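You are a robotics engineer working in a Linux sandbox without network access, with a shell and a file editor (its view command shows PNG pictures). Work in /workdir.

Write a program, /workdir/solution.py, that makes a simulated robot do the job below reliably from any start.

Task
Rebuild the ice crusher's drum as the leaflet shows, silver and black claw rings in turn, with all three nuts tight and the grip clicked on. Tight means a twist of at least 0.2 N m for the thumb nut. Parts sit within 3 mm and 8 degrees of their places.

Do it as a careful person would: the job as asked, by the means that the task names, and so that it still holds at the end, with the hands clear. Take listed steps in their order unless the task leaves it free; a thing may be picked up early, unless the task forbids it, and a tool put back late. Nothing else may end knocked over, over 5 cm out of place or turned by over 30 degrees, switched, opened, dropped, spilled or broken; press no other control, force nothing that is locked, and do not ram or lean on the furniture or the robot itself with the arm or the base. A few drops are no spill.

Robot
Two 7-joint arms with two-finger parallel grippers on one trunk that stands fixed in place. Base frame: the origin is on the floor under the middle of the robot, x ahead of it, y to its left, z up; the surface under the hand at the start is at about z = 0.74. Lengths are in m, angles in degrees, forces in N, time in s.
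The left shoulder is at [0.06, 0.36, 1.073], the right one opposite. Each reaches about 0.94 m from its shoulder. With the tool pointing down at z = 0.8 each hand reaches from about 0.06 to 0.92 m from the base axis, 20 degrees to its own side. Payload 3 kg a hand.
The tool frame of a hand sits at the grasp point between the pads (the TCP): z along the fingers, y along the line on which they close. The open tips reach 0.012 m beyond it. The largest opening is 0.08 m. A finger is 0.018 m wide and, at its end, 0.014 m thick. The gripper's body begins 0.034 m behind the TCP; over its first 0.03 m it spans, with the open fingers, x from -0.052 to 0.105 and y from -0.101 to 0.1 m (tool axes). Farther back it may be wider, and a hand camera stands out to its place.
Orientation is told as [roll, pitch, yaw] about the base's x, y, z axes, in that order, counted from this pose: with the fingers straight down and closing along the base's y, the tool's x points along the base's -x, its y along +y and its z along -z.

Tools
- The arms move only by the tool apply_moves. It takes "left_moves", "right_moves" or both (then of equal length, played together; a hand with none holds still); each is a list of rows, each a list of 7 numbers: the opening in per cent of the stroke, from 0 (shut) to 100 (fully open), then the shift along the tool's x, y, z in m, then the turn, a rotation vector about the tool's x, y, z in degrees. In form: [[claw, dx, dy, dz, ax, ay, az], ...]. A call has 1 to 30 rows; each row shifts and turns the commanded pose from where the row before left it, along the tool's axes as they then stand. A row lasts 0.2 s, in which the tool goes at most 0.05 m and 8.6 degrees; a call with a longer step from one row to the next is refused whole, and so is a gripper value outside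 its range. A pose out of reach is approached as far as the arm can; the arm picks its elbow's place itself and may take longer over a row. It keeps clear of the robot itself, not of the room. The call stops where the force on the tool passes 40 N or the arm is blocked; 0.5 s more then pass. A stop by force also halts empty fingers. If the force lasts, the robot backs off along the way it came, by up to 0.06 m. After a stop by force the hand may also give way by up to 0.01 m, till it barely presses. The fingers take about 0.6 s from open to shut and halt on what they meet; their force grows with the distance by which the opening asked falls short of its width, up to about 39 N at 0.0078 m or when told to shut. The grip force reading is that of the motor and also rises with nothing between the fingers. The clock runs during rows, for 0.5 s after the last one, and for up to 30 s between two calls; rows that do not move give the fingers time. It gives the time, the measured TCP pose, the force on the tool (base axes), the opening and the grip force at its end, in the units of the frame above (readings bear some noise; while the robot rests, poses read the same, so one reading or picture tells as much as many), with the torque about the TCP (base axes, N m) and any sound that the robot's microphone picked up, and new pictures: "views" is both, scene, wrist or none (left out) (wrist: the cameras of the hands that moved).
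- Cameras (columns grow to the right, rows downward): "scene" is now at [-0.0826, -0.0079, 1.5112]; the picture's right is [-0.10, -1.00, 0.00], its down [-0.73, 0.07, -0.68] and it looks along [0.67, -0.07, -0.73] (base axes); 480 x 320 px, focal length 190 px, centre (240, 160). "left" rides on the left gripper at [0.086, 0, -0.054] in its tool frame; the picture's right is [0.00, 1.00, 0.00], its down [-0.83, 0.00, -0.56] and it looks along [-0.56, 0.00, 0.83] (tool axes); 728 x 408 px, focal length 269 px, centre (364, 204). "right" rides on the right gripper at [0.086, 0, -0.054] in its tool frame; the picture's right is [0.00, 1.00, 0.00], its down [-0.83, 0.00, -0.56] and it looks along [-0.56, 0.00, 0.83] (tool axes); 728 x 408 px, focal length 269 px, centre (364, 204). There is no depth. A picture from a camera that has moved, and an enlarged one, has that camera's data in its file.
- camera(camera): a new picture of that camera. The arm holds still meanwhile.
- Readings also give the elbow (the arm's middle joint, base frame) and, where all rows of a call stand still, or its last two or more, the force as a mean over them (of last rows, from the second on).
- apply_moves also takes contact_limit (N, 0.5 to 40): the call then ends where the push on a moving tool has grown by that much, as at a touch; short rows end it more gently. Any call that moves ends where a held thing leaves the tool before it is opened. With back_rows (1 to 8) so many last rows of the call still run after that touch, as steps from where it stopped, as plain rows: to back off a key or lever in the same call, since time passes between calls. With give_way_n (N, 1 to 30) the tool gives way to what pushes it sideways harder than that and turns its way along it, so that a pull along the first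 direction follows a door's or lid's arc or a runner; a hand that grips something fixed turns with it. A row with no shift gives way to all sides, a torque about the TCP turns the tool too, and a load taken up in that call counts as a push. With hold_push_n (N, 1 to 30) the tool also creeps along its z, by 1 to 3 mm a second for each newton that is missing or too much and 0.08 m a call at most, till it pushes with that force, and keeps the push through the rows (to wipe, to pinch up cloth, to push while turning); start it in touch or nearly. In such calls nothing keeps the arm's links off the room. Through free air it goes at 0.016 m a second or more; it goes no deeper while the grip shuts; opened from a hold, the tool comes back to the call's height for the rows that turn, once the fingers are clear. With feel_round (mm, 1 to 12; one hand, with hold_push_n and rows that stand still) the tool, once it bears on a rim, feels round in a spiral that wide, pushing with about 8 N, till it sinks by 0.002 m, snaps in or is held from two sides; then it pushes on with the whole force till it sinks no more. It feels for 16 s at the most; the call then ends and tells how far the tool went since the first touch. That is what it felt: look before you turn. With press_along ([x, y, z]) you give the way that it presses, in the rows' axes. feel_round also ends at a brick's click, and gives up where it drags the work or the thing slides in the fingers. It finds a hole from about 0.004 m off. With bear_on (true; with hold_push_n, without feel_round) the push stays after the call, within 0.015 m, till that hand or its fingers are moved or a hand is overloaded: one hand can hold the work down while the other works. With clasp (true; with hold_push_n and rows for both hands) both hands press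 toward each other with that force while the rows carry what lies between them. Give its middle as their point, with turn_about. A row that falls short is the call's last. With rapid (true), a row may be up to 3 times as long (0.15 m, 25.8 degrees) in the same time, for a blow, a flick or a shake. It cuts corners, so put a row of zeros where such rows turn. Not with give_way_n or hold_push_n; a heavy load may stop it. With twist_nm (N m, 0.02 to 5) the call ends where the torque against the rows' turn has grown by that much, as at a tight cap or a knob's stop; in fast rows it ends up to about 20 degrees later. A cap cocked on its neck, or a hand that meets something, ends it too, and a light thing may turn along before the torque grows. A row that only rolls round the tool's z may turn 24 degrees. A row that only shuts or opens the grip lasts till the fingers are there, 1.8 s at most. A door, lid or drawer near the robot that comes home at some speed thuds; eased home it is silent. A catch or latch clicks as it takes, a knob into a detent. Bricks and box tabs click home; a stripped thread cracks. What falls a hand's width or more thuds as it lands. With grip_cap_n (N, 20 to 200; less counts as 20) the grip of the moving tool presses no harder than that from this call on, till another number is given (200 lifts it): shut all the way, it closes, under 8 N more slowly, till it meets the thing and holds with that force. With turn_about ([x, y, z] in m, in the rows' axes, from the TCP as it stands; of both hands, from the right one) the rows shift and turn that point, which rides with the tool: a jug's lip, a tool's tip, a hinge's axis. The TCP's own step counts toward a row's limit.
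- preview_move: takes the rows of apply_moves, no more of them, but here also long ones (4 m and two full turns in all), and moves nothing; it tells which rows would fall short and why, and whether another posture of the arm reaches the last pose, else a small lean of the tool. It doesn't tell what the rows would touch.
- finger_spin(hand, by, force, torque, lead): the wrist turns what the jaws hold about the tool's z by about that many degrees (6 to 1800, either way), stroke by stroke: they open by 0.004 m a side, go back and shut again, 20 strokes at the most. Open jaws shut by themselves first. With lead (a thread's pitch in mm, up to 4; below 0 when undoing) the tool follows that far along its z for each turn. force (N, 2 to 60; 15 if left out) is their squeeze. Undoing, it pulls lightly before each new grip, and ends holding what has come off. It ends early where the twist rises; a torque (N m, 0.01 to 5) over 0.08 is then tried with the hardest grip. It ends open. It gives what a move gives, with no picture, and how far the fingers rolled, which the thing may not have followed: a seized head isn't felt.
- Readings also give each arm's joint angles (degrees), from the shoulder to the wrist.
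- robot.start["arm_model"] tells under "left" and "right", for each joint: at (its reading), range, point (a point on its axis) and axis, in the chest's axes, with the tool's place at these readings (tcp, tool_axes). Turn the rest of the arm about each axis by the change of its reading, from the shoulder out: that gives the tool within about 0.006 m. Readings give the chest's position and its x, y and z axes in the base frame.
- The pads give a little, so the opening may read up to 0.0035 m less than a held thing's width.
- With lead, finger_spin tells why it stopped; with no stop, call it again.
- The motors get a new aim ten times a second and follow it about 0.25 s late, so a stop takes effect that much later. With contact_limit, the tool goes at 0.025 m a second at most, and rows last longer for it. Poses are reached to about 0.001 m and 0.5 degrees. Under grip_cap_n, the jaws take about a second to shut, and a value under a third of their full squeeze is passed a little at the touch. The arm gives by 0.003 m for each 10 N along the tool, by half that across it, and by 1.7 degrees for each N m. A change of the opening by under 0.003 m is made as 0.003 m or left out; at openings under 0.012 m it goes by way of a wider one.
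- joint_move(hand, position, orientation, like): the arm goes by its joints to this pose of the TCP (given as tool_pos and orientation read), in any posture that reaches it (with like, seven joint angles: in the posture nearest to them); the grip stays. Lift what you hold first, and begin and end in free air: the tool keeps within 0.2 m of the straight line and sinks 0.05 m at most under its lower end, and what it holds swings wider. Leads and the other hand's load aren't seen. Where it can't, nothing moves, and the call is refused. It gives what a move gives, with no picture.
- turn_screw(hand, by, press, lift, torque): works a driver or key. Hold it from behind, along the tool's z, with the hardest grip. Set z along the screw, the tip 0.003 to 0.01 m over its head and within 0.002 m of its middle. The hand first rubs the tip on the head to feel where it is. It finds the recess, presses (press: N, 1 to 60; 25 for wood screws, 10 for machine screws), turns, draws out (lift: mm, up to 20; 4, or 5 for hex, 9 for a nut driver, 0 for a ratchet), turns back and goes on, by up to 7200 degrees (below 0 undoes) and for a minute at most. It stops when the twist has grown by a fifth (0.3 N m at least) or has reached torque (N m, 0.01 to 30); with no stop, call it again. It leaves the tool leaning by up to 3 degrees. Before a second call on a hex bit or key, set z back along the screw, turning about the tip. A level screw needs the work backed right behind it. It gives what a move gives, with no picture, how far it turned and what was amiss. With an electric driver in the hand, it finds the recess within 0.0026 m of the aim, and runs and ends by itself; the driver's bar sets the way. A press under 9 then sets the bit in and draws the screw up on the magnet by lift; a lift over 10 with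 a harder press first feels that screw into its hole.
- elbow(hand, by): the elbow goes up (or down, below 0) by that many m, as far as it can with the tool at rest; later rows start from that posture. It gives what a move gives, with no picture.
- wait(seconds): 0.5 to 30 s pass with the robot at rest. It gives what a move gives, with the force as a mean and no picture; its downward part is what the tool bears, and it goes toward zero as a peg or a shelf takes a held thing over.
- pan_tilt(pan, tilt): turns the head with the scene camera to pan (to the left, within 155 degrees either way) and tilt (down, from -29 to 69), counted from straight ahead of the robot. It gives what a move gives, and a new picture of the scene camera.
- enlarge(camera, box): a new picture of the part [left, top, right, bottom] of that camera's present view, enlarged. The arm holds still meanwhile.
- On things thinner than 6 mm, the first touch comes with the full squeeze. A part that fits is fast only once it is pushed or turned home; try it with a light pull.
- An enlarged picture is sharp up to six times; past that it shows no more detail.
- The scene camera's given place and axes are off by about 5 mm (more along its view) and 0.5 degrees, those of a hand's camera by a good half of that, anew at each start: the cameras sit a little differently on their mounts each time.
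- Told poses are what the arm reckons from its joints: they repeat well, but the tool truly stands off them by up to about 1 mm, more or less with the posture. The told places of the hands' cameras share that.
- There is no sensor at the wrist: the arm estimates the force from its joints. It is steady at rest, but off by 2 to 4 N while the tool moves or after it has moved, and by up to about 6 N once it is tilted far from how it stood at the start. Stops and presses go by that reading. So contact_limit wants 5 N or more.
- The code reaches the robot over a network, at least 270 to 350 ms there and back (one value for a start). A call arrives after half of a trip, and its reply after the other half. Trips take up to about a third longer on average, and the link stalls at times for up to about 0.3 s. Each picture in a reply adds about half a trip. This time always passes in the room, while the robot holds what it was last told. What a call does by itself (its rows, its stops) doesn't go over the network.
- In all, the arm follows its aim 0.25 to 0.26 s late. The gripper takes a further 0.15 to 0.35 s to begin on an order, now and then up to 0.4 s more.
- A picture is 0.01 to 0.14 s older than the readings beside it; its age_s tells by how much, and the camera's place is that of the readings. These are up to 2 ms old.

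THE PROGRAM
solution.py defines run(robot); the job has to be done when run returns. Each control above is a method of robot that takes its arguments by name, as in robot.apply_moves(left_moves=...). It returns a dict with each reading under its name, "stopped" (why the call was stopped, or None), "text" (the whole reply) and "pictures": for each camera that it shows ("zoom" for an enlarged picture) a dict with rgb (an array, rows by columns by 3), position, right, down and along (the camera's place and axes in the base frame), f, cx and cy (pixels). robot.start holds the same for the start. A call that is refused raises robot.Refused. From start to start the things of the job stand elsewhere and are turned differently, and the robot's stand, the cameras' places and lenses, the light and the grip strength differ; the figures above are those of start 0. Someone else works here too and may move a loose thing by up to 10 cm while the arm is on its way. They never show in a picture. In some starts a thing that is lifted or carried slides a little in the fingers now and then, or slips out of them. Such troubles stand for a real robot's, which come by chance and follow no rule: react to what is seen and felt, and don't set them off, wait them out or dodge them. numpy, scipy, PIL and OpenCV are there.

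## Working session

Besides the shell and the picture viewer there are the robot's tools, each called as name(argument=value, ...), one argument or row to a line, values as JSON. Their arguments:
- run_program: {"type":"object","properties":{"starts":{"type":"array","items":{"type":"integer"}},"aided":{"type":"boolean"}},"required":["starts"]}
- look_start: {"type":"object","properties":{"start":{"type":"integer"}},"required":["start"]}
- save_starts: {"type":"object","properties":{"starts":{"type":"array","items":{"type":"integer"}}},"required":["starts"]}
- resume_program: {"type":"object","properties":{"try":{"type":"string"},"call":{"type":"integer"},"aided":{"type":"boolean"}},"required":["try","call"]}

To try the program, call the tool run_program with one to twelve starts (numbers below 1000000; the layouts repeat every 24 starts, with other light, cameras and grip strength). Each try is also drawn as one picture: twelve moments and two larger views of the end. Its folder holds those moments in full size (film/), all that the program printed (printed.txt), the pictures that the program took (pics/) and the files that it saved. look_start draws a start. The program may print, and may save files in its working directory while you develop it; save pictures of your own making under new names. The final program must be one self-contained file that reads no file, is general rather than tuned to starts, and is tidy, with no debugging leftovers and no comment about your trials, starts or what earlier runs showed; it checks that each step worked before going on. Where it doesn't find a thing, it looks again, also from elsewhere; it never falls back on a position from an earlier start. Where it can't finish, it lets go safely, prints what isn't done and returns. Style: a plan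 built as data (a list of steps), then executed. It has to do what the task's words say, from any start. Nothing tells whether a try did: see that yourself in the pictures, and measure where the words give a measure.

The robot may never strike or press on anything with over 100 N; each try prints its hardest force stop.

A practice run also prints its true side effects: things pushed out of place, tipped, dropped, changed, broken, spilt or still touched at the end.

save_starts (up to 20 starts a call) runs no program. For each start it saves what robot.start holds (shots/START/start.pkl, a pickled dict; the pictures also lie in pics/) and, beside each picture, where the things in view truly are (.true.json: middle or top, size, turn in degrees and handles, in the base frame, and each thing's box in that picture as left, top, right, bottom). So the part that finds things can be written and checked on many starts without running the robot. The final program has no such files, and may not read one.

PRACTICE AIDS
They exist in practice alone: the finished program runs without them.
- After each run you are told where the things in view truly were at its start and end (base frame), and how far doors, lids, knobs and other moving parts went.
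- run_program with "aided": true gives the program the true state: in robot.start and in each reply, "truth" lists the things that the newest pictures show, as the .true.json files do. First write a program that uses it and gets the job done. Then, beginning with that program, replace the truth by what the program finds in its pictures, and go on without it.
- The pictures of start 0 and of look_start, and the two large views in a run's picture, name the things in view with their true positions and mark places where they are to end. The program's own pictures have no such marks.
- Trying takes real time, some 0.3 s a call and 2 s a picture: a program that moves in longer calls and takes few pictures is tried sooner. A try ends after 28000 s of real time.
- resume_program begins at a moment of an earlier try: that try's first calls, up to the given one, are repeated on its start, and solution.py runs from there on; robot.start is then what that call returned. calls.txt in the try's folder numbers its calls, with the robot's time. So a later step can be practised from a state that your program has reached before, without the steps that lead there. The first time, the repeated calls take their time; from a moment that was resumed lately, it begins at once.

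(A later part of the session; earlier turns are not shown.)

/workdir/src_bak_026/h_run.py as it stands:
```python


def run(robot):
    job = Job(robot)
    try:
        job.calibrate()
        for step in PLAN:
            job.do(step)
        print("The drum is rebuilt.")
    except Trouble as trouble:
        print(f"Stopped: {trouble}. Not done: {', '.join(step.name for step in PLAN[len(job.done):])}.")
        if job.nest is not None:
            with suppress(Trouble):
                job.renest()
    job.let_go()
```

```bash
cd /workdir && sed -n 1,66p src/e_find.py; cat src/f_grasp.py
```

```text
# ---------------------------------------------------------------- finding parts

TABLE, MAT, NEST = 0.740, 0.012, 0.011
CELL, LEVEL, BINS = 1.25 * MM, 4 * MM, 8
LEVEL_POSE, UPSIDE_DOWN, ON_SIDE = np.eye(4), turn("x", 180), turn("x", 90)


def tilts(degrees, directions):
    return [turn("z", a) @ turn("x", d) @ turn("z", -a) for d in degrees for a in directions]


def propped(period):
    """Every tilt, about 25 degrees apart, for a shape with this symmetry."""
    return [T for d in range(22, 170, 23) for T in tilts([d], np.arange(0, period, 26 / np.sin(np.radians(d))))]


class Kind:
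    """A sort of part.

    period is its symmetry about its own axis, lies lists the ways it may rest with the likelier ones first,
    twins are turns that a picture may confuse with the true pose, and tint bounds its colour against the mat's,
    as log2 of red to green, blue to green, and green.
    """

    def __init__(self, name, shape, period, sure, tint, lies, twins=()):
        self.name, self.shape, self.period, self.sure, self.lies = name, shape, period, sure, [*lies, propped(period)]
        self.tint, self.twins = np.array(tint).T, [LEVEL_POSE, *twins]
        self.stencils = {}

    def stencil(self, stage):
        """For each lie: its pose, edge points seen from above with their directions, inner points and spins."""
        if stage not in self.stencils:
            self.stencils[stage] = [self._stencil(lie) for lie in self.lies[stage]]
        return self.stencils[stage]

    def _stencil(self, lie):
        shape = self.shape
        T = shift(*-put(lie, shape.middle)) @ lie
        T = shift(z=-put(T, shape.points)[:, 2].min()) @ T
        index = shape.outline(put(inv(T), (0.01, 0.013, 10.0)))
        points, tangents = put(T, shape.points[index]), shape.tangents[index] @ T[:3, :3].T
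        keep = (np.abs(tangents[:, 2]) < 0.8) & (points[:, 2] < 70 * MM)
        points, directions = points[keep], np.arctan2(tangents[keep, 1], tangents[keep, 0])
        reach = np.linalg.norm(points[:, :2], axis=1).max()
        chosen = scattered(np.c_[points / reach, np.cos(2 * directions), np.sin(2 * directions)], 48)
        inner = put(T, shape.bulk)
        inner = inner[inner[:, 2] < 25 * MM]
        period = self.period if abs(lie[2, 2]) > 0.999 else 360
        spins = np.linspace(0, period, int(np.ceil(np.radians(period) * reach / (2.6 * MM))), endpoint=False)
        return T, points[chosen], directions[chosen], inner[np.linspace(0, len(inner) - 1, 14).astype(int)[1:-1]], spins


ROUND, EIGHT_WAYS = 1e-3, range(0, 360, 45)
METAL, TEAL = [(-0.1, 0.6), (-0.6, 0.2), (-1.3, 2)], [(-1.2, -0.1), (-0.4, 0.1), (-3, -0.2)]
SILVER, BLACK = ring_shape(30), ring_shape(0)
STAND = Kind("base", BASE, 360, 1.0, TEAL, [[LEVEL_POSE], [], []],
             [about(BASE.middle, turn("z", a)) for a in (-6, -3, 3, 6, 174, 177, 180, 183, 186)])
PLATE = Kind("top plate", plate_shape(), 360, 1.1, TEAL, [[LEVEL_POSE], tilts([14], EIGHT_WAYS), []])
CRANK = Kind("crank", crank_shape(), 360, 1.05, METAL,
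             [[LEVEL_POSE], tilts([9], (90, 270)) + tilts([18], EIGHT_WAYS), tilts([90], (0, 180))])
COMB = Kind("comb", comb_shape(), 360, 1.2, METAL, [[LEVEL_POSE], tilts([18], EIGHT_WAYS), [UPSIDE_DOWN, turn("y", 90)]],
            [turn("z", 180), about((0, 0, 0.007), UPSIDE_DOWN)])
RING = Kind("ring", BLACK, 60, 0.85, [(-0.3, 0.9), (-0.9, 0.5), (-6, 2)],
            [[LEVEL_POSE], tilts([18], (0, 30)), [UPSIDE_DOWN] + tilts([158], (0, 30))])


# ---------------------------------------------------------------- grasps

class Grasp(NamedTuple):
    tool: np.ndarray    # in the part's frame
    width: float
    lean: float         # between the tool's axis and the part's
    cost: float
    skews: tuple        # by how much the hand may come in turned; the part swings into line as the fingers shut


def pinches(centre, width, spins, cost=0.0, backs=(3, 5, 7, 8, 9.5), skews=(), frame=LEVEL_POSE):
    """Grasps on two opposite faces: spun about the frame's axis, leaned about the closing line, and drawn back (mm)."""
    tools = [(shift(*np.array(centre) * MM) @ frame @ upright((0, 0, 0), spin) @ turn("y", lean) @ shift(z=-back * MM), back)
             for spin in spins for lean in range(-165, 181, 15) for back in backs]
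    return [Grasp(tool, width * MM, round(angle(tool[:3, 2], -UP)), cost + 0.03 * back, (0, *skews)) for tool, back in tools]


def ring_grasps(phase):
    """By the hub's flats or corners, or across the tips of two claws."""
    return (pinches((0, 0, 11.5), 26, range(30, 360, 60), 0, (7, 8)) + pinches((0, 0, 11.5), 26, range(0, 360, 60), 0.6, (7, 8))
            + pinches((0, 0, 2.5), 68, range(phase + 14, phase + 374, 60), 3.0, (6, 10)))


ALL_ROUND, ALONG_X, ALONG_Y = range(0, 360, 15), (90, 270), (0, 180)
SLIGHT, WIDE = (-15, 15), (-15, 15, -30, 30, -42, 42)
GRASPS = {
    SILVER: ring_grasps(30),
    BLACK: ring_grasps(0),
    COMB.shape: [grasp for x, y, width, spins, cost, skews in (
        (0, -22, 16, ALONG_X, 0.0, SLIGHT), (0, 27, 16, ALONG_X, 0.3, SLIGHT), (0, -28, 16, ALONG_X, 0.5, WIDE[:4]),
        (0, 33, 16, ALONG_X, 1.5, WIDE[:4]), (0, -34, 16, ALONG_X, 1.5, WIDE[:4]),
        (0, 0, 76, ALONG_Y, 2.0, ()), (-5, 0, 76, ALONG_Y, 2.5, ()), (5, 0, 76, ALONG_Y, 2.5, ()))
        for grasp in pinches((x, y, 7), width, spins, cost, (3, 5, 7, 8, 9.5, 12), skews)],
    PLATE.shape: (pinches((22, 0, 5), 40, ALONG_Y, skews=SLIGHT) + pinches((0, 0, 5), 40, ALONG_Y, 0.5, skews=SLIGHT)
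                  + pinches((47, 30, 5), 18, ALONG_X, 1.0, skews=SLIGHT) + pinches((47, -30, 5), 18, ALONG_X, 1.0, skews=SLIGHT)),
    BUSH.shape: pinches((0, 0, 6.5), 28, ALL_ROUND, backs=(5, 7.5, 9.5)),
    NUT.shape: (pinches((0, 0, 6), 26.7, ALL_ROUND, backs=(5, 8, 9.5))
                + pinches((0, 0, 6), 12, ALONG_Y, 1.0, (5, 9.5), SLIGHT, ON_SIDE)),
    CRANK.shape: (pinches((0, 0, 9), 24, ALONG_Y, 0, (5, 8)) + pinches((0, 0, 9), 24, (30, 150, 210, 330), 0.5, (5, 8))
                  + pinches((0, 0, 9), 24, (45, 135, 225, 315), 1.0, (5, 8, 12))
                  + pinches((-24, 0, 4.5), 15.3, ALONG_Y, 2.0, skews=WIDE[:4])
                  + pinches((-50, 0, 4.5), 16.2, ALONG_Y, 3.0, skews=WIDE[:4])),
    GRIP.shape: (pinches((0, 0, 12), 22, ALL_ROUND, 0.0, (3.3, 5)) + pinches((0, 0, 29), 22, ALL_ROUND, 0.1, (3.3, 5, 7.5))
                 + pinches((0, 0, 20), 22, ALL_ROUND, 0.3, (3.3, 7.5), WIDE)
                 + pinches((0, 0, 6), 22, ALL_ROUND, 1.0, (3.3, 7.5), WIDE) + pinches((0, 0, 33), 22, ALL_ROUND, 1.0, (7.5,), WIDE)
                 + pinches((0, 0, 20), 40, ALONG_Y, 1.0, (3.3, 7.5, 11), WIDE[:4], ON_SIDE)),
}


class Choice(NamedTuple):
    """A way to take a part, and where it goes from there: home, over to the other hand, or aside. Or a way to push it."""
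    part: Part
    hand: Hand
    grasp: Grasp
    skew: float
    play: float
    onward: str
    push: np.ndarray = None

    @property
    def tool(self):
        tool = self.part.pose @ self.grasp.tool
        return about(put(tool, (0, 0, 6 * MM)), turn("z", self.skew)) @ tool if self.skew else tool

    @property
    def opening(self):
        skew = np.radians(abs(self.skew))
        return min(STROKE, (self.grasp.width + 0.018 * np.sin(skew)) / np.cos(skew) + self.play)


def crowding(tool, opening, hazards, most=np.inf):
    """The cost of bringing the open hand to this pose. A hazard is points, and for margins (mm) the cost per mm inside."""
    cost = 0.0
    for points, margins in hazards:
        room = clearance(tool, opening, points, 0.06) / MM if cost < most else np.inf
        cost += sum(weight * max(0.0, margin - room) for margin, weight in margins.items())
    return cost


def cheapest(options, *surcharges, most=1000.0):
    """Options (cost, thing) in the order of their cost plus surcharges, which are worked out only where needed."""
    heap = [(cost, number, 0) for number, (cost, _) in enumerate(options)]
    heapq.heapify(heap)
    while heap and heap[0][0] < most:
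        cost, number, paid = heapq.heappop(heap)
        if paid == len(surcharges):
            yield cost, options[number][1]
        else:
            heapq.heappush(heap, (cost + surcharges[paid](options[number][1]), number, paid + 1))
```

```bash
cd /workdir && sed -n 1,390p src/g_job.py
```

```text
# ---------------------------------------------------------------- the plan

class Step(NamedTuple):
    name: str
    kind: Kind
    shape: Shape
    seat: np.ndarray    # where the part ends, in the base's frame
    tip: float          # the top of the post that it goes on
    threaded: float     # the height from which the post guides it home
    finish: str         # slide, press or screw

    @property
    def most_lean(self):
        return 0 if self.finish == "screw" else 30


SHAFT, RODS, PIN = 0.1375, 0.1055, 0.137
CRANK_SEAT = shift(z=0.1075)


def level_steps(level):
    colour, shape = (("silver", SILVER), ("black", BLACK))[level % 2]
    return [Step(f"{colour} ring {level + 1}", RING, shape, shift(z=0.014 * level), SHAFT, 0.102, "slide"),
            Step(f"comb {level + 1}", COMB, COMB.shape, shift(0.047, 0, 0.014 * level), RODS, 0.095, "slide")]


PLAN = [
    *(step for level in range(6) for step in level_steps(level)),
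    Step("top plate", PLATE, PLATE.shape, shift(z=0.084), SHAFT, 0.097, "slide"),
    Step("bush", BUSH, BUSH.shape, shift(z=0.094), SHAFT, 0.101, "press"),
    Step("first rod nut", NUT, NUT.shape, shift(0.047, 0.030, 0.094), RODS, RODS - 0.0035, "screw"),
    Step("second rod nut", NUT, NUT.shape, shift(0.047, -0.030, 0.094), RODS, RODS - 0.0035, "screw"),
    Step("crank", CRANK, CRANK.shape, CRANK_SEAT, SHAFT, 0.112, "slide"),
    Step("thumb nut", NUT, NUT.shape, shift(z=0.1255), SHAFT, SHAFT - 0.0035, "screw"),
    Step("grip", GRIP, GRIP.shape, shift(-0.080, 0, 0.1165), PIN, 0.128, "press"),
]
PITCH, SNUG, TIGHT = 1.25 * MM, 0.32, 0.48
PUSHES = ((15, 0.003), (28, 0.003), (40, 0.003), (40, 0.005))   # the force in N, and the step that sets the speed
TRAVEL, STAND_OFF, HOVER, LONGEST_SLIDE = 0.955, 0.06, SHAFT + 0.035, 0.088
OFF_SEAT = 2.5 * MM
MEETING_PLACE, TURNING_PLACE = (0.54, 0.0, 1.04), (0.52, 0.22, 1.12)
TRIES = 8
WAYS = {"home": 0.0, "over": 4.0, "aside": 3.0}     # what it costs to go on from a grasp in each way
HOME, ASIDE = {"home": 0.0}, {"aside": 0.0}
PLAYS = ((0.012, 0.0), (0.007, 0.4), (0.004, 1.5))  # how much wider than the part the fingers open, and at what cost
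MOST_CROWDING = 7.0
SHOVES = np.vstack([ngon(0.06, 16), ngon(0.03, 16)]) @ np.eye(2, 3)
LEANS = np.vstack([(0, 0), *(ngon(lean, 8 + lean // 2, lean) for lean in range(5, 51, 5))]) @ np.eye(2, 3)


# ---------------------------------------------------------------- moving about and looking

def raised(T, *others):
    """T lifted till the hand, turned as in any of these poses, passes over the posts."""
    tilt = np.radians(min(90, max(angle(S[:3, 2], -UP) for S in (T, *others))))
    height = TRAVEL + max(0.0, 0.105 * np.sin(tilt) - 0.036 * np.cos(tilt) - 0.012)
    return shift(z=max(0.0, height - T[2, 3])) @ T


def unhindered(stopped):
    if stopped:
        raise Trouble(f"the hand was stopped on its way: {stopped}")


class Bench:
    """Both hands, and what they know of the table."""

    def __init__(self, robot):
        self.hands = [Hand(robot, "left"), Hand(robot, "right")]
        self.base, self.loose, self.done, self.surveys = None, [], [], 0
        self.nest = None        # where the base belongs, while it stands elsewhere
        self.misses = []        # the poses at which the fingers failed in this step
        self.at_post = False    # whether this step's part has been brought to its post
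        self.mat = self.clutter = np.zeros((0, 3))

    def other(self, hand):
        return self.hands[hand is self.hands[0]]

    def route(self, hand, goal):
        """Up, across and down to the goal, swinging toward the robot if something tall stands in the way."""
        first, last = raised(hand.aim, goal), raised(goal, hand.aim)
        tall = self.clutter[self.clutter[:, 2] > TRAVEL - 0.05]
        routes = [[first, shift(-pull) @ first, shift(-pull) @ last, last] for pull in (0.0, 0.06, 0.12)]
        room = lambda route: min(0.02, *(clearance(T, STROKE, tall) for T in hand.path(route, 0.04, 15)))
        return [*max(routes, key=room), goal]

    def swing(self, hand, goal):
        """Turn the hand a long way, to point as it does in the goal, high up on its own side."""
        start, end = (pose(T[:3, :3], np.multiply(TURNING_PLACE, (1, hand.sign, 1))) for T in (hand.aim, goal))
        unhindered(hand.sweep(raised(hand.aim), start) or hand.swing(end, hand.posture(goal)[1]))

    def travel(self, hand, goal, opening=None):
        if hand.offering:
            self.swing(hand, goal)
            hand.offering = False
        distance, degrees = apart(hand.aim, goal)
        unhindered(hand.sweep(*([goal] if distance < 0.02 and degrees < 10 else self.route(hand, goal)), opening=opening))

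    def park(self, hand):
        if not hand.parked:
            self.travel(hand, hand.rest)

    def go(self, hand, goal, opening=None):
        """Bring a hand to a pose in free air, with the other one out of its way."""
        self.park(self.other(hand))
        self.travel(hand, goal, opening)

    def calibrate(self):
        for hand in self.hands:
            for x, lean in ((0.45, 20), (0.35, 30), (0.50, 10)):
                self.go(hand, upright((x, 0.22 * hand.sign, 1.0), lean=(0, lean, 0)))
                if hand.calibrate():
                    break
            else:
                raise Trouble(f"the {hand.side} camera does not show its fingers")

    def built(self):
        return [Part(STAND, self.base)] + [Part(step.kind, self.base @ step.seat, step.shape) for step in self.done]

    def nest_points(self):
        top = [(x, y, -0.008 * (abs(x - 0.007) > 0.063 or abs(y) > 0.05 or self.nest is not None))
               for x in np.arange(-0.066, 0.082, 0.004) for y in np.arange(-0.06, 0.061, 0.004)]
        return put(self.base if self.nest is None else self.nest, top)

    def blocks(self, but=None):
        return [(part.shape, part.pose) for part in self.built() if part.kind is not but]

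    def survey(self):
        """Look the table over, each time from other places; find the base, the loose parts, the mat and the clutter."""
        back, aside = ((0.0, 0.0), (0.03, -0.05), (0.06, 0.06))[self.surveys % 3]
        self.surveys += 1
        rows = []
        for hand in self.hands:
            for x, lean, order in ((0.44, 20, -1), (0.64, 15, 1)):
                rows.append([])
                for y in (0.10, 0.17, 0.24, 0.31)[::order]:
                    tool = upright((0, 0, 0), lean=(0, lean, 0))
                    eye = np.array([x - back, (y + aside) * hand.sign, 1.08])
                    self.go(hand, shift(*(eye - (tool @ CAMERA_IN_TOOL)[:3, 3])) @ tool, STROKE)
                    rows[-1].append(hand.look(blocks=self.blocks() if self.done else []))
        views, to_do = [view for row in rows for view in row], PLAN[len(self.done):]
        wanted = {} if self.done else {STAND: 1}
        for kind in (PLATE, CRANK, COMB, RING, NUT, GRIP, BUSH):
            wanted[kind] = sum(step.kind is kind for step in to_do)
        found = find_parts(views, wanted, self.built() if self.done else [])
        rings = sorted((part for part in found if part.kind is RING), key=lambda ring: ring.darkest)
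        for rank, ring in enumerate(rings):
            ring.dye(rank < sum(step.shape is BLACK for step in to_do) if len(rings) == wanted[RING] else ring.darkest < -1.6)
        self.loose = [part for part in found if part.kind is not STAND]
        self.base = next((part.pose for part in found if part.kind is STAND), self.base)
        self.mat = find_mat(views)
        if self.base is None or not len(self.mat):
            raise Trouble("the base is not to be seen")
        self.clutter = find_clutter([pair for row in rows for pair in zip(row, row[1:])], self.loose + self.built(), self.mat)

    def inspect(self, hand, part):
        """Measure a loose part from near by."""
        view = hand.look_at(part.shape, part.pose, 0.012, [] if part.kind is STAND else self.blocks())
        fit = best_lie(part.shape, [part.pose @ twin for twin in part.kind.twins], [view], (9, 9, 0), (2.5, 1.5, 0.7, 0.4))
        if fit.score < 0.4:
            raise Trouble(f"the {part.kind.name} is not where it was seen")
        part.pose = fit.pose
        part.settle()

    def in_hand(self, hand, blocks=()):
        """Measure how the hand's load sits in the fingers."""
        shape, held = hand.load.shape, hand.load.pose
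        view = hand.look_at(shape, hand.pose @ held, 0.008, blocks)
        fit = Fit(shape, view.tool @ held, [view], spread(2, 4))
        if fit.score < 0.6:
            starts = [view.tool @ turn("y", a) @ held @ turn("z", b) for a in (0, -10, 10, -20, 20) for b in (0, -10, 10)]
            fits = [Fit(shape, aligned(shape, T, [view], (6, 6, 6)), [view], spread(3, 6), most=200) for T in starts]
            fit = max(fit, *fits, key=lambda f: f.score)
        if fit.score < 0.3:
            raise Trouble("the part is not to be seen in the hand")
        hand.load.pose = inv(view.tool) @ fit.pose

    def find_base(self, hand, blocks=()):
        """The base as this hand sees it from where it is. One picture tells little of depth, so its height is averaged."""
        low = 0.014 * sum(done.kind is RING for done in self.done) - 0.014
        around = put(self.base, [(x, y, z) for x in (-0.03, 0.07) for y in (-0.045, 0.045) for z in (low, 0.14)])
        view = hand.look(around, [*self.blocks(but=STAND), *blocks])
        fit = Fit(BASE, aligned(BASE, self.base, [view], (4, 4, 0), step=0.5), [view], spread(2, 0.25, 0.7, 1.0), (1.5, 0.7, 0.4))
        if fit.score < 0.35:
            return self.base
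        hand.heights.append(fit.pose[2, 3])
        ray = put(fit.pose, (0, 0, RODS)) - view.eye
        base = shift(*ray / ray[2] * (np.mean(hand.heights) - fit.pose[2, 3])) @ fit.pose
        self.base = levelled(base, put(base, (0, 0, RODS)))
        return base

    def find_seat(self, step, hand, blocks=()):
        """Measure the step's post; returns the pose of the seat on it."""
        base = self.find_base(hand, blocks)
        if step.kind is not GRIP:
            return base @ step.seat
        view = hand.look_at(CRANK.shape, self.base @ CRANK_SEAT, 0.008, [*self.blocks(but=CRANK), *blocks])
        fit = max((Fit(CRANK.shape, self.base @ CRANK_SEAT @ turn("z", a), [view], spread(1, 1, 3), (2, 1, 0.5))
                   for a in range(-14, 15, 2)), key=lambda f: f.score)
        if fit.score < 0.35:
            raise Trouble("the crank's pin is not to be seen")
        return fit.pose @ inv(CRANK_SEAT) @ step.seat

    def on_post(self, step, hand, seat, least):
        """Where the step's part is seen: on its seat with at least this score, or clearly caught above it; else None."""
        shape, corners, span = step.shape, put(seat, step.shape.corners(0.008)), step.tip - step.seat[2, 3] + 0.006

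        def best(rises, cants, doubt):
            view = hand.look(np.vstack([corners, corners + rises[-1] * UP]), self.blocks())
            fits = [Fit(shape, shift(z=rise) @ seat @ cant, [view], doubt, (2.5, 1, 0.5), most=200) for rise in rises for cant in cants]
            return max(((fit.score, fit.pose) for fit in fits if fit.pose[2, 3] > seat[2, 3] - 3.5 * MM), key=lambda f: f[0], default=(0, None))

        score, seated = best(np.array([-2, 0, 2]) * MM, [LEVEL_POSE], spread(0.5, 1, 3, 2))
        if score < 0.6:
            caught_score, caught = best(np.arange(0, span, 0.003), tilts([0], [0]) + tilts([7, 14], (0, 90, 180, 270)), spread(2, 4, 4, 2))
            if caught_score > max(0.55, score + 0.1):
                return caught
        return seated if score > least else None


# ---------------------------------------------------------------- choosing a grasp

class Planner(Bench):
    """Works out how to get at a part."""

    def hazards(self, part):
        """What the hand has to keep off at this part, the two tall sorts first."""
        near = lambda points, reach: points[np.linalg.norm(points[:, :2] - part.middle[:2], axis=1) < reach]
        table = np.stack(np.meshgrid(*[np.arange(-0.16, 0.16, 0.006)] * 2, [0]), -1).reshape(-1, 3) + (*part.middle[:2], TABLE)
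        ground = np.vstack([near(table, 0.06), table[::4], near(self.mat, 0.06), near(self.mat[::29], 0.16)])
        others = np.vstack([self.nest_points()] + [p.points()[::3] for p in self.loose if p is not part])
        built = np.vstack([self.nest_points()] + [p.points()[::7] for p in self.built()])
        clutter = near(self.clutter, 0.2)
        low = clutter[:, 2] < TABLE + 0.04
        return [(near(built, 0.25), {7: 0.3, 2.5: 10.0}), (clutter[~low], {16: 0.15, 6: 0.6, 0: 3.0}),
                (ground, {1.5: 3.0}), (part.points(), {1.5: 1.0}), (near(others, 0.2), {4: 0.4, 0: 1.0}), (clutter[low], {4: 0.2})]

    def seated(self, step, hand, held, near):
        """The tool's pose with the part on its seat, turned as its symmetry allows to suit the arm."""
        tools = [self.base @ step.seat @ turn("z", a) @ inv(held) for a in np.arange(0, 360, max(step.kind.period, 15))]
        return min(tools, key=lambda T: hand.effort(T) + abs(hand.unwound(T) - hand.unwound(near)) / 1000)

    def release_height(self, tool, opening):
        """How far above this pose the hand has to stay to keep off what is built."""
        points = np.vstack([part.points()[::2] for part in self.built()])
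        points, low, high = points[points[:, 2] > tool[2, 3] - 0.06], -0.2 * MM, 0.16
        while high - low > 0.2 * MM:
            rise = (low + high) / 2
            free = clearance(shift(z=rise) @ tool, opening, points, 0.1, 2 * MM) > 1.2 * MM
            low, high = (low, rise) if free else (rise, high)
        return max(high, 0.0)

    def way_home(self, step, hand, grasp, near):
        """The tool's poses over the post and at its lowest, and their cost; none if this grasp can't bring the part there."""
        seat, height = self.seated(step, hand, inv(grasp.tool), near), step.seat[2, 3]
        hover = shift(z=HOVER - height) @ seat
        rise = self.release_height(seat, grasp.width + 0.006) if hand.stretch(hover) < 1 else np.inf
        if rise > (0.5 * MM if step.finish == "screw" else step.threaded - height):
            return [], np.inf
        return [hover, shift(z=rise) @ seat], 3 * (rise > LONGEST_SLIDE) + 2 * hand.strain(seat) ** 6 + 3 * hand.stretch(hover) ** 2

    def partner(self, step, taker, held, width):
        """The cost and the grasp with which the taker gets a part that the other hand holds so, and can bring it home."""
        giver = put(inv(held), hand_points(width + 0.008))
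        hazards = [(giver[::37], {1: 9.0}), (giver, {2.5: 4.0, 12: 0.1}),
                   (Part(step.kind, LEVEL_POSE, step.shape).points()[::3], {1.5: 1.0})]
        options = [(grasp.cost + grasp.lean / 30, grasp) for grasp in GRASPS[step.shape] if grasp.lean <= step.most_lean]
        for cost, grasp in cheapest(options, lambda grasp: crowding(grasp.tool, grasp.width + 0.010, hazards, 6), most=6):
            if self.way_home(step, taker, grasp, taker.aim)[0]:
                return cost, grasp
        return np.inf, None

    @staticmethod
    def offered(step, held):
        """A nut goes on either way up, so the side that faces away from the hand counts as its top."""
        return held @ about(NUT.shape.middle, UPSIDE_DOWN) if step.kind is NUT and held[2, 2] < 0 else held

    def awkwardness(self, hand, tool):
        """The cost of reaching across, near the arm's limits, or to a pose that has failed before."""
        strain, stretch = hand.strain(tool), hand.stretch(tool)
        failed = sum(np.less(apart(miss, tool), (0.012, 25)).all() for miss in self.misses)
        return 4 * max(0, -hand.sign * tool[1, 3]) + strain ** 4 + 2 * stretch ** 2 + 4 * failed if strain < 0.95 and stretch < 1 else np.inf

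    def options(self, step, part, ways):
        """Every choice for this part, with what it costs in free space."""
        for grasp in GRASPS[step.shape]:
            tilt = angle(part.pose[:3, :3] @ grasp.tool[:3, 2], -UP)
            skews = grasp.skews if tilt < 48 else ()
            rights = abs(grasp.tool[2, 1]) < 0.1 if step.kind is NUT else grasp.lean <= 60 and step.kind is not GRIP
            direct = "home" if grasp.lean <= step.most_lean else "over"
            onward = {way: ways[way] * (1 if rights or way == direct else 3) + grasp.lean / 30 * (way == "home")
                      for way in (direct, "aside") if way in ways}
            for skew, hand in product(skews, self.hands):
                cost = grasp.cost + tilt / 25 + abs(skew) / 15 + self.awkwardness(hand, Choice(part, hand, grasp, skew, 0, "").tool)
                for way, (play, extra) in product(onward, PLAYS):
                    yield cost + extra + onward[way], Choice(part, hand, grasp, skew, play, way)

    def pushes(self, part):
        """The better shifts to get this part away from tall things without meeting a kerb, each with its cost."""
        points, on_table = part.points()[::5, :2], part.foot[2] < TABLE + MAT / 2
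        posts = put(self.base, [(0, 0, 0), (0.047, 0.03, 0), (0.047, -0.03, 0)])
        tall = [cKDTree(things[:, :2]) for things in (posts, self.clutter[self.clutter[:, 2] > TABLE + 0.04])]
        kerbs = cKDTree(np.vstack([self.nest_points(), self.clutter, self.mat[:len(self.mat) * on_table]])[:, :2])

        def drawback(push):
            blocked = [(kerbs.query(points + t * push[:2])[0] < 3.5 * MM).mean() for t in np.linspace(0, 1, 7)]
            room = [min(tree.query((part.middle + push)[:2])[0], 0.14) for tree in tall]
            return 40 * (max(blocked) - blocked[0]) + 60 * (0.28 - sum(room)) + 25 * (push[0] + 0.06)

        costs = [drawback(push) for push in SHOVES]
        return [(cost, push) for cost, push in zip(costs, SHOVES) if cost < min(costs) + 7]

    def shoves(self, part):
        """Choices to push this part with a finger's end, roughly clear of all else, with what they cost in free space."""
        points, middle, floor = part.points()[::5], part.middle, part.foot[2]
        things, skyline = np.vstack([self.mat, *(points for points, _ in self.hazards(part)[:2])]), np.full((120, 120), TABLE)
        cells = lambda spots: tuple(np.clip((spots - middle)[:, :2] / 0.005 + 60, 0, 119).astype(int).T)
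        np.maximum.at(skyline, cells(things), things[:, 2])
        tilted = Rotation.from_rotvec(LEANS, degrees=True).as_matrix()
        turns = (tilted[:, None] @ [upright((0, 0, 0), spin)[:3, :3] for spin in range(0, 360, 10)]).reshape(-1, 3, 3)
        rises = np.resize([rise for rise in (0.003, 0.008, 0.013) if rise < np.ptp(points[:, 2]) - 0.005], len(turns))
        pushes = self.pushes(part)
        for opening, side in ((0.0, 1), (STROKE, 1), (STROKE, -1)):
            ends, probes = (FINGER_END + (0, opening / 2, 0)) * (1, side, 1) @ turns.transpose(0, 2, 1), hand_points(opening)
            probes, centres = probes[scattered(probes, 150)], ends.mean(1)
            for (cost, push), hand in product(pushes, self.hands):
                way = unit(push)
                behind = ((points - middle) @ way)[np.abs((points - middle) @ np.cross(UP, way)) < 0.014].min() - 0.005
                at = middle - centres + np.outer(behind - ((ends - centres[:, None]) @ way).max(1), way)
                at[:, 2] = floor + rises - ends[..., 2].min(1)
                free = np.flatnonzero(np.linalg.norm(at - WRIST * turns[..., 2] - hand.shoulder, axis=1) < REACH)
                for probe, moved in product(probes, (0 * push, push)):
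                    spots = at[free] + turns[free] @ probe + moved
                    free = free[spots[:, 2] > skyline[cells(spots)] + 1 * MM]
                for k in free[:60]:
                    tool = pose(turns[k], at[k])
                    choice = Choice(part, hand, Grasp(inv(part.pose) @ tool, opening, 0, 0, ()), 0, 0, "shove", push)
                    yield cost + 100 * rises[k] + angle(tool[:3, 2], -UP) / 25 + self.awkwardness(hand, tool), choice

    def choices(self, step, parts, ways):
        """The choices whose crowding is bearable, the cheapest first, each with its cost and its path on to the post."""
        hazards, known = {part: self.hazards(part) for part in parts}, {}

        def once(key, work, *arguments):
            if key not in known:
                known[key] = work(*arguments)
            return known[key]

        def squeeze(choice):
            tool, around = choice.tool, hazards[choice.part]
            cost = crowding(tool, choice.opening, around, MOST_CROWDING)
            for rise in (0.0, 0.04, 0.08)[:3 * (cost < MOST_CROWDING)]:
                cost = max(cost, crowding(shift(z=rise) @ tool @ shift(z=-STAND_OFF), max(choice.opening, 0.045), around[:2]))
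            return cost if cost < MOST_CROWDING else np.inf

        def surcharge(choice):
            return once((choice.part, id(choice.grasp), choice.skew, choice.play), squeeze, choice)

        def onward(choice):
            if choice.onward == "home":
                return once((choice.hand, id(choice.grasp)), self.way_home, step, choice.hand, choice.grasp, choice.tool)
            if choice.onward == "over":
                held, taker = self.offered(step, inv(choice.grasp.tool)), self.other(choice.hand)
                return [], once((taker, *held[:3, 2:].round(4).flat), self.partner, step, taker, held, choice.grasp.width)[0] / 2
            if choice.onward == "shove":
                path, around = [shift(*choice.push * t) @ choice.tool for t in (0.33, 0.67, 1)], hazards[choice.part]
                cost = max(crowding(tool, choice.opening, around[:3] + around[4:], MOST_CROWDING) for tool in path)
                return path, cost if cost < MOST_CROWDING else np.inf
            return [], 0.0

        options = [option for part in parts for option in (self.options(step, part, ways) if ways else self.shoves(part))]
        for cost, choice in cheapest(options, surcharge, lambda choice: onward(choice)[1]):
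            yield cost, choice, onward(choice)[0]

    def choose(self, step, parts, ways):
        """The cheapest choice that the arm can carry out; None if there is none. With no ways to go on, it is a shove."""
        for _, choice, home in islice(self.choices(step, parts, ways), 60):
            self.park(self.other(choice.hand))
            if choice.hand.reaches(raised(choice.tool @ shift(z=-STAND_OFF)), choice.tool, raised(choice.tool), *home):
                return choice

    def hemmed_in(self):
        """The loose parts by the base that could not be taken in their turn, each with its step."""
        later, nest, found = copy(self), cKDTree(self.nest_points()[:, :2]), []
        later.base, later.nest = self.base if self.nest is None else self.nest, None
        for part in self.loose:
            if nest.query(part.middle[:2])[0] < 0.08:
                number = max(number for number, step in enumerate(PLAN) if step.shape is part.shape)
```

```bash
cd /workdir && sed -n 391,770p src/g_job.py; cat src/h_run.py
```

```text
                later.done, later.loose = PLAN[:number], [part]
                if next(later.choices(PLAN[number], [part], WAYS), None) is None:
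                    found.append((PLAN[number], part))
        return found


# ---------------------------------------------------------------- taking hold

class Handler(Planner):
    """Picks parts up, passes them from hand to hand and sets them down."""

    def reach_in(self, choice):
        """Bring the fingers from the stand-off to their place at a part; tells whether they got there."""
        hand, tool = choice.hand, choice.tool
        hand.move(tool @ shift(z=-STAND_OFF), opening=choice.opening, settle=1)
        for _ in range(2):
            if not hand.move(tool, contact_limit=8, step=0.01, settle=1):
                break
        return apart(hand.pose, tool)[0] < 3 * MM

    def back_out(self, choice):
        self.misses.append(choice.tool)
        choice.hand.jaws(choice.opening)
        choice.hand.move(choice.tool @ shift(z=-STAND_OFF), step=0.02)
        raise Trouble(f"the fingers did not get at the {choice.part.kind.name}")

    def grip(self, choice):
        """Bring the open fingers round a part and shut them."""
        part, hand, width = choice.part, choice.hand, choice.grasp.width
        if not (self.reach_in(choice) and width - 4.5 * MM < hand.jaws(0) < max(width, choice.opening - choice.play) + 4.5 * MM):
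            self.back_out(choice)
        hand.load = Part(part.kind, inv(hand.pose) @ choice.tool @ inv(choice.grasp.tool), part.shape)

    def close_in(self, step, choice, ways):
        """Go to the chosen part and look at it from near by; returns the choice that suits what is seen there."""
        part, hazards = choice.part, self.hazards(choice.part)[:3]
        for looks_left in (2, 1, 0):
            planned, cost = choice.tool, crowding(choice.tool, choice.opening, hazards)
            self.go(choice.hand, planned @ shift(z=-STAND_OFF), max(choice.opening, 0.045))
            self.inspect(choice.hand, part)
            as_planned = np.less(apart(choice.tool, planned), (0.008, 7)).all()
            if as_planned and crowding(choice.tool, choice.opening, hazards) < cost + 2 or not looks_left:
                return choice
            choice = self.choose(step, [part], ways)
            if choice is None:
                raise Trouble(f"there is no way to get at the {part.kind.name}")

    def take(self, choice):
        """Pick a part up. One that sits on its post is only gripped."""
        self.grip(choice)
        if choice.part in self.loose:
            self.loose.remove(choice.part)
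            lifted = shift(z=0.008) @ choice.tool
            choice.hand.move(lifted, lifted @ shift(z=-STAND_OFF), step=0.02)
        if not choice.hand.holding:
            raise Trouble(f"the {choice.part.kind.name} has left the fingers")

    def shove(self, choice):
        """Push a part out of its corner, and look where it has got to."""
        if not self.reach_in(choice):
            self.back_out(choice)
        hand = choice.hand
        hand.move(shift(*choice.push) @ choice.tool, contact_limit=12, step=0.005)
        hand.move(shift(*choice.push * -0.08) @ hand.aim)
        hand.move(hand.aim @ shift(z=-STAND_OFF), step=0.02)
        self.loose.remove(choice.part)
        self.misses = []
        self.survey()

    def hand_over(self, step, giver):
        """Pass the part to the other hand, which takes it the right way up. Returns that hand."""
        taker, load = self.other(giver), giver.load
        self.travel(giver, raised(giver.aim))
        self.in_hand(giver)
        load.pose = self.offered(step, load.pose)
        _, grasp = self.partner(step, taker, load.pose, giver.width)
        if grasp is None:
            raise Trouble("the other hand cannot get at the part")
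        across = Rotation.align_vectors([(0, giver.sign, 0)], [grasp.tool[:3, 2] - load.pose[2, :3]])[0].as_matrix()
        places = [shift(*MEETING_PLACE) @ turn("y", a) @ pose(across) @ shift(*-grasp.tool[:3, 3]) for a in range(0, 360, 20)]
        place = min(places, key=lambda T: giver.posture(T @ inv(load.pose))[0] + taker.posture(T @ grasp.tool)[0])
        offer, ready = place @ inv(load.pose), place @ grasp.tool @ shift(z=-STAND_OFF)
        for hand, goal in ((taker, ready), (giver, offer)):
            hand.offering = True
            self.swing(hand, goal)
        unhindered(giver.move(offer, settle=1))
        unhindered(taker.move(shift(y=0.08 * taker.sign) @ ready, opening=max(grasp.width + 0.010, 0.045)))
        self.in_hand(giver)
        told = giver.carried
        taker.move(told @ grasp.tool @ shift(z=-STAND_OFF), settle=1)
        taker.load = Part(load.kind, inv(taker.pose) @ told, load.shape)
        self.in_hand(taker, giver.fingers())
        if apart(taker.carried, told)[0] < 4 * MM:
            told = shift(*gap(taker.carried, told)[:3] / 2) @ told
        self.grip(Choice(Part(load.kind, told, load.shape), taker, grasp, 0, 0.010, "home"))
        giver.jaws(giver.width + 0.008)
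        giver.move(giver.aim @ shift(z=-0.08), step=0.02)
        self.park(giver)
        return taker

    def free_spot(self, hand):
        """A place with room for the hand's load, well away from the nest: on the mat or, for the base, in front of it."""
        nest, ground, radius = self.nest_points(), self.mat, hand.load.shape.radius
        if hand.load.kind is STAND:
            ground, radius = ground[ground[:, 0] < ground[:, 0].min() + 0.2] - (0.2, 0, MAT), 0.08
        things = np.vstack([part.points()[::3] for part in self.loose] + [self.clutter, nest])
        spots, on_ground = ground[::7], cKDTree(ground[:, :2])
        off_edge = np.max([on_ground.query(spots[:, :2] + side)[0] for side in ngon(radius + 0.01, 8)], axis=0)
        room = np.minimum(cKDTree(things[:, :2]).query(spots[:, :2])[0], radius + 0.05)
        from_nest = np.minimum(np.linalg.norm(spots - nest.mean(0), axis=1), radius + 0.17)
        from_arm = np.linalg.norm(spots[:, :2] - (0.55, 0.1 * hand.sign), axis=1)
        return spots[(room + 0.3 * from_nest - 2 * off_edge - 0.1 * from_arm).argmax()]

    def set_down(self, hand):
        """Put what the hand holds on a free place, as level as the hand allows. Returns that part."""
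        kind, shape = hand.load.kind, hand.load.shape
        self.travel(hand, hand.rest if hand.offering else raised(hand.aim))
        with suppress(Trouble):
            self.in_hand(hand)
        spot, options = self.free_spot(hand), []
        for spin, lean in product(range(0, 360, 30), range(-45, 46, 15)):
            part = Part(kind, upright(spot, spin) @ turn("y", lean) @ hand.load.pose, shape)
            part.pose = shift(*spot - (*part.middle[:2], part.foot[2])) @ part.pose
            tilt, tool = apart(levelled(part.pose, spot, kind is GRIP), part.pose)[1], part.pose @ inv(hand.load.pose)
            swing = abs(hand.unwound(tool) - hand.unwound(hand.aim))
            options.append((tilt / 12 + abs(lean) / 45 + swing / 300 + hand.effort(tool), tool))
        hazards = self.hazards(part)
        tools = cheapest(options, lambda tool: crowding(tool, hand.width + 0.012, hazards[kind is STAND:3] + hazards[4:]))
        tool = next((T for _, T in tools if hand.reaches(raised(T), T)), None)
        if tool is None:
            raise Trouble(f"there is no place for the {kind.name}")
        self.go(hand, shift(z=0.04) @ tool)
        for _ in range(2):
            if hand.holding and hand.pose[2, 3] > tool[2, 3] + 3 * MM:
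                hand.move(shift(z=-3 * MM) @ tool, contact_limit=7, step=0.004, settle=1)
        part.pose = hand.carried
        part.pose = levelled(part.pose, part.foot, kind is GRIP)
        part.settle()
        if kind is STAND:
            self.base = part.pose
        else:
            self.loose.append(part)
        self.release(hand)
        return part

    @staticmethod
    def release(hand):
        hand.jaws(hand.width + 0.012)
        hand.move(hand.aim @ shift(z=-STAND_OFF), step=0.02)

    def hold_base(self):
        """Take the bare base by the square of its shaft, and measure that hold. Returns the hand."""
        base, hand = Part(STAND, self.base), self.hands[int(self.nest_points()[:, 1].mean() < 0)]
        choices = [Choice(base, hand, Grasp(upright((0, 0, 0.12), a), 8.3 * MM, 0, 0, ()), 0, 0.016, "aside") for a in ALONG_X]
        choice = min(choices, key=lambda choice: hand.effort(choice.tool))
        self.go(hand, choice.tool @ shift(z=-STAND_OFF), 0.045)
        self.inspect(hand, base)
        self.grip(choice)
        self.in_hand(hand)
        if self.nest is None:
            self.nest = levelled(hand.carried, hand.carried[:3, 3])
        hand.move(shift(z=0.02) @ hand.aim, step=0.005)
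        return hand

    def nestle(self, hover):
        """Put the base back into its nest. One corner dips in first and is drawn against the two cleats beside it."""
        hand, dipped = self.hold_base(), about((BASE.high[0], *BASE.low[1:]), turn("x", 4) @ turn("y", 2.5))
        self.go(hand, shift(z=0.012) @ self.nest @ inv(hand.load.pose))
        self.in_hand(hand)
        way = [((-2, 4, 9), dipped), ((-2, 4, hover), dipped), ((-2, -3, hover), dipped), ((1, -3, hover), dipped),
               ((1, -3, hover), LEVEL_POSE), ((0.5, -1, -1), LEVEL_POSE)]
        hand.move(*(self.nest @ shift(*np.array(at) * MM) @ tilt @ inv(hand.load.pose) for at, tilt in way),
                  step=0.002, contact_limit=20, settle=1)
        self.in_hand(hand)
        if not np.less(apart(hand.carried, self.nest), (2.2 * MM, 1.5)).all():
            raise Trouble("the base has not gone back into its nest")
        self.base, self.nest = self.nest, None
        self.release(hand)

    def make_room(self, tries):
        """While the posts are bare, bring out the parts that the drum would hem in, if need be with the base set aside."""
        self.survey()
        for step, part in self.hemmed_in():
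            choice = self.choose(step, [part], ASIDE)
            if choice is None and self.nest is None:
                self.set_down(self.hold_base())
                choice = self.choose(step, [part], ASIDE)
            if choice and tries < TRIES / 2:
                choice = self.close_in(step, choice, ASIDE)
                self.take(choice)
                self.set_down(choice.hand)
        if self.nest is not None:
            self.nestle(1 + (tries + 1) % 3)

    def pick(self, step, part=None):
        """Get this part, or else the best loose one, into a hold that is fit to bring it home. Returns the hand."""
        caught = part is not None and part not in self.loose
        ways = HOME if caught else WAYS
        for _ in range(6):
            parts = [part] if part else [loose for loose in self.loose if loose.shape is step.shape]
            if not parts:
                raise Trouble(f"no {step.kind.name} for it is to be seen")
            choice = self.choose(step, parts, ways)
            if not caught and (choice is None or len(self.misses) >= 2):
                shove, part = self.choose(step, parts, None), None
                if shove:
                    self.shove(self.close_in(step, shove, None))
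                    continue
            if choice is None:
                break
            choice = self.close_in(step, choice, ways)
            self.take(choice)
            if choice.onward != "aside":
                return choice.hand if choice.onward == "home" else self.hand_over(step, choice.hand)
            part = self.set_down(choice.hand)
        raise Trouble(f"there is no way to take the {step.kind.name}")

    def let_go(self):
        """Get both hands empty and out of the way."""
        for hand in sorted(self.hands, key=lambda h: h.holding):
            if not hand.holding and not hand.parked:
                hand.move(hand.aim @ shift(z=-0.05), step=0.02)
            for _ in range(3):
                try:
                    if hand.holding:
                        self.set_down(hand)
                    self.park(hand)
                    break
                except Trouble:
                    hand.move(raised(hand.aim))
                    hand.lift_elbow()


# ---------------------------------------------------------------- putting in place

class Job(Handler):
    """Carries out the steps of the plan."""

    def lower(self, hand, lowest, slack):
        """Lower the hand to this pose, coaxing its load where it catches; tells whether it got there within the slack."""
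        def wiggle():
            hand.push(8, *(about(hand.carried[:3, 3], turn("z", a)) @ hand.aim for a in (4, -4, 0)), twist_nm=0.4)

        for coax in (None, lambda: hand.push(10), wiggle, lambda: hand.push(10, feel_round=2)):
            if coax:
                coax()
                lowest = shift(z=min(0.0, lowest[2, 3] - hand.pose[2, 3])) @ hand.pose
            hand.move(lowest, step=0.005, contact_limit=8, settle=1)
            if not hand.holding:
                raise Trouble(f"the {hand.load.kind.name} has left the fingers")
            if hand.pose[2, 3] < lowest[2, 3] + slack:
                return True
        return False

    def put_on(self, step, hand):
        """Thread the held part on its post and lower it as far as the hand can go. Returns its seat.

        What goes on both rods is canted, so that the hole next to the fingers enters first and draws the other into line.
        """
        height, bottom, both_rods = step.seat[2, 3], step.seat[2, 3] + step.shape.low[2], step.kind in (COMB, PLATE)
        for _ in range(4):
            tool = self.seated(step, hand, hand.load.pose, hand.pose)
            self.go(hand, shift(z=HOVER - bottom) @ tool)
            self.in_hand(hand, self.blocks())
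            seat = self.find_seat(step, hand, [(step.shape, hand.carried)])
            spin = heading((inv(seat) @ tool @ hand.load.pose)[:3, 0])
            tool = seat @ turn("z", spin - wrap(spin, step.kind.period)) @ inv(hand.load.pose)
            rise = self.release_height(tool, hand.width + 0.006) + 0.5 * MM
            base, entry = seat @ inv(step.seat), shift(z=step.tip - bottom) @ tool
            side = np.sign(put(inv(base), tool[:3, 3])[1]) * both_rods
            entry = base @ about((0.047, 0.03 * side, RODS), turn("x", -2.7 * side)) @ inv(base) @ entry
            hand.move(shift(z=0.005) @ entry, step=0.02, contact_limit=12, settle=1)
            if both_rods:
                if not self.lower(hand, shift(z=-0.007) @ entry, 3 * MM):
                    continue
                tool = shift(*gap(hand.aim, entry)[:2]) @ tool
                hand.move(shift(z=hand.aim[2, 3] - tool[2, 3] - 1 * MM) @ tool, contact_limit=12)
            if self.lower(hand, shift(z=rise) @ tool, max(1 * MM, step.threaded + 1 * MM - height - rise)):
                if both_rods:
                    self.in_hand(hand, self.blocks())
                if not both_rods or angle(hand.carried[:3, 2], UP) < 5 and hand.carried[2, 3] < base[2, 3] + RODS - 0.006:
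                    return seat
        raise Trouble("it does not go on its post")

    def withdraw(self, step, hand):
        """Let go of the part on its post and lift the hand clear."""
        if hand.holding:
            hand.jaws(hand.width + 0.006)
        clear = self.base[2, 3] + max(HOVER, step.seat[2, 3] + 0.06) + 0.02
        hand.move(shift(z=max(0.0, clear - hand.aim[2, 3])) @ hand.aim, settle=1)

    def slide(self, step, hand, seat, part):
        """The part slides home by itself."""
        self.withdraw(step, hand)

    def press(self, step, hand, seat, part):
        """Push the part home with the finger ends, harder each time. The grip has to click; the bush makes no sound."""
        self.withdraw(step, hand)
        top = put(seat, step.shape.high * UP) + 0.012 * UP
        tool = upright(top, spin_and_lean(hand.aim)[0])
        self.travel(hand, shift(z=max(0.06, hand.aim[2, 3] - top[2])) @ tool,
                    0.016 if step.tip > step.seat[2, 3] + step.shape.high[2] else 0.0)
        hand.move(shift(z=part[2, 3] - seat[2, 3] + 0.004) @ tool, step=0.02, contact_limit=10, settle=1)
        clicked = lambda: step.kind is GRIP and any(either.clicked for either in self.hands)
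        for newtons, speed in PUSHES:
            hand.move(shift(z=-0.035) @ tool, step=speed, contact_limit=newtons)
            if clicked() or step.kind is BUSH and newtons == 40 and hand.pose[2, 3] < top[2] + 3 * MM:
                break
        self.withdraw(step, hand)
        if step.kind is GRIP and not clicked():
            raise Trouble("it has not clicked")

    def screw(self, step, hand, seat, part):
        """Run the nut down till the twist rises, and tighten it. Tells whether it was felt to come tight."""
        def spin(degrees, torque):
            sunk = seat[2, 3] + 0.0145 - hand.pose[2, 3]
            if sunk > 1 * MM and not hand.holding:
                hand.move(shift(z=sunk) @ hand.pose)
            return hand.spin(degrees, PITCH, torque)

        if not hand.holding:
            nut = Part(NUT, upright(part[:3, 3], spin_and_lean(hand.aim)[0]) @ inv(DOWN))
            choice = Choice(nut, hand, Grasp(upright((0, 0, 0.0145)), 26.7 * MM, 0, 0, ()), 0, 0.012, "home")
            self.travel(hand, shift(z=STAND_OFF) @ choice.tool, choice.opening)
            self.grip(choice)
            if part[2, 3] > seat[2, 3] + OFF_SEAT:
                hand.spin(-720, PITCH, TIGHT)
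                hand.jaws(0)
                hand.push(8)
        tight = False
        for _ in range(3):
            if tight or not any(spin(1800, SNUG) for _ in range(4)):
                break
            tight = spin(200, TIGHT) or spin(90, SNUG)
        self.withdraw(step, hand)
        return tight

    def sight(self, step):
        """Look for the step's part on its post, from several sides. Returns a hand above it, the seat and the part's pose."""
        place = put(self.base @ step.seat, (0, 0, 0))
        hand = self.hands[int(place[1] < 0)]
        for spin in (0, 60, -60):
            self.go(hand, upright((*place[:2], self.base[2, 3] + 0.2), spin), 0.05)
            seat = self.find_seat(step, hand)
            part = self.on_post(step, hand, seat, 0.5)
            if part is not None:
                break
        return hand, seat, part

    def attempt(self, step, tries):
        """One try at a step. A later try first looks at the post, if the part got so far, and else at the whole table."""
        hand, seat, part = self.sight(step) if self.at_post else (None, None, None)
        if part is None and tries:
            self.survey()
        if part is None or step.finish == "slide" and part[2, 3] > seat[2, 3] + OFF_SEAT:
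            self.at_post = part is not None
            hand = self.pick(step, None if part is None else Part(step.kind, part, step.shape))
            self.at_post = True
            seat, part = self.put_on(step, hand), hand.carried
        felt_home = getattr(self, step.finish)(step, hand, seat, part)
        part = self.on_post(step, hand, seat, 0.5 if felt_home else 0.38)
        if not felt_home if part is None else part[2, 3] > seat[2, 3] + OFF_SEAT:
            raise Trouble("it is not on its seat")

    def persist(self, name, work):
        """Do a piece of work, in several tries if need be."""
        self.misses, self.at_post = [], False
        for hand in self.hands:
            hand.clicked = False
        for tries in range(TRIES):
            try:
                return work(tries)
            except (Trouble, ValueError, IndexError, cv2.error) as trouble:
                print(f"{name}: {trouble}")
                self.let_go()
        raise Trouble(f"{name} failed {TRIES} times")

    def do(self, step):
        self.persist(step.name, lambda tries: self.attempt(step, tries))
        self.done.append(step)


def run(robot):
    job = Job(robot)
    try:
        job.calibrate()
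        job.persist("making room", job.make_room)
        for step in PLAN:
            job.do(step)
        print("The drum is rebuilt.")
    except Trouble as trouble:
        print(f"Stopped: {trouble}. Not done: {', '.join(step.name for step in PLAN[len(job.done):])}.")
    job.let_go()
```

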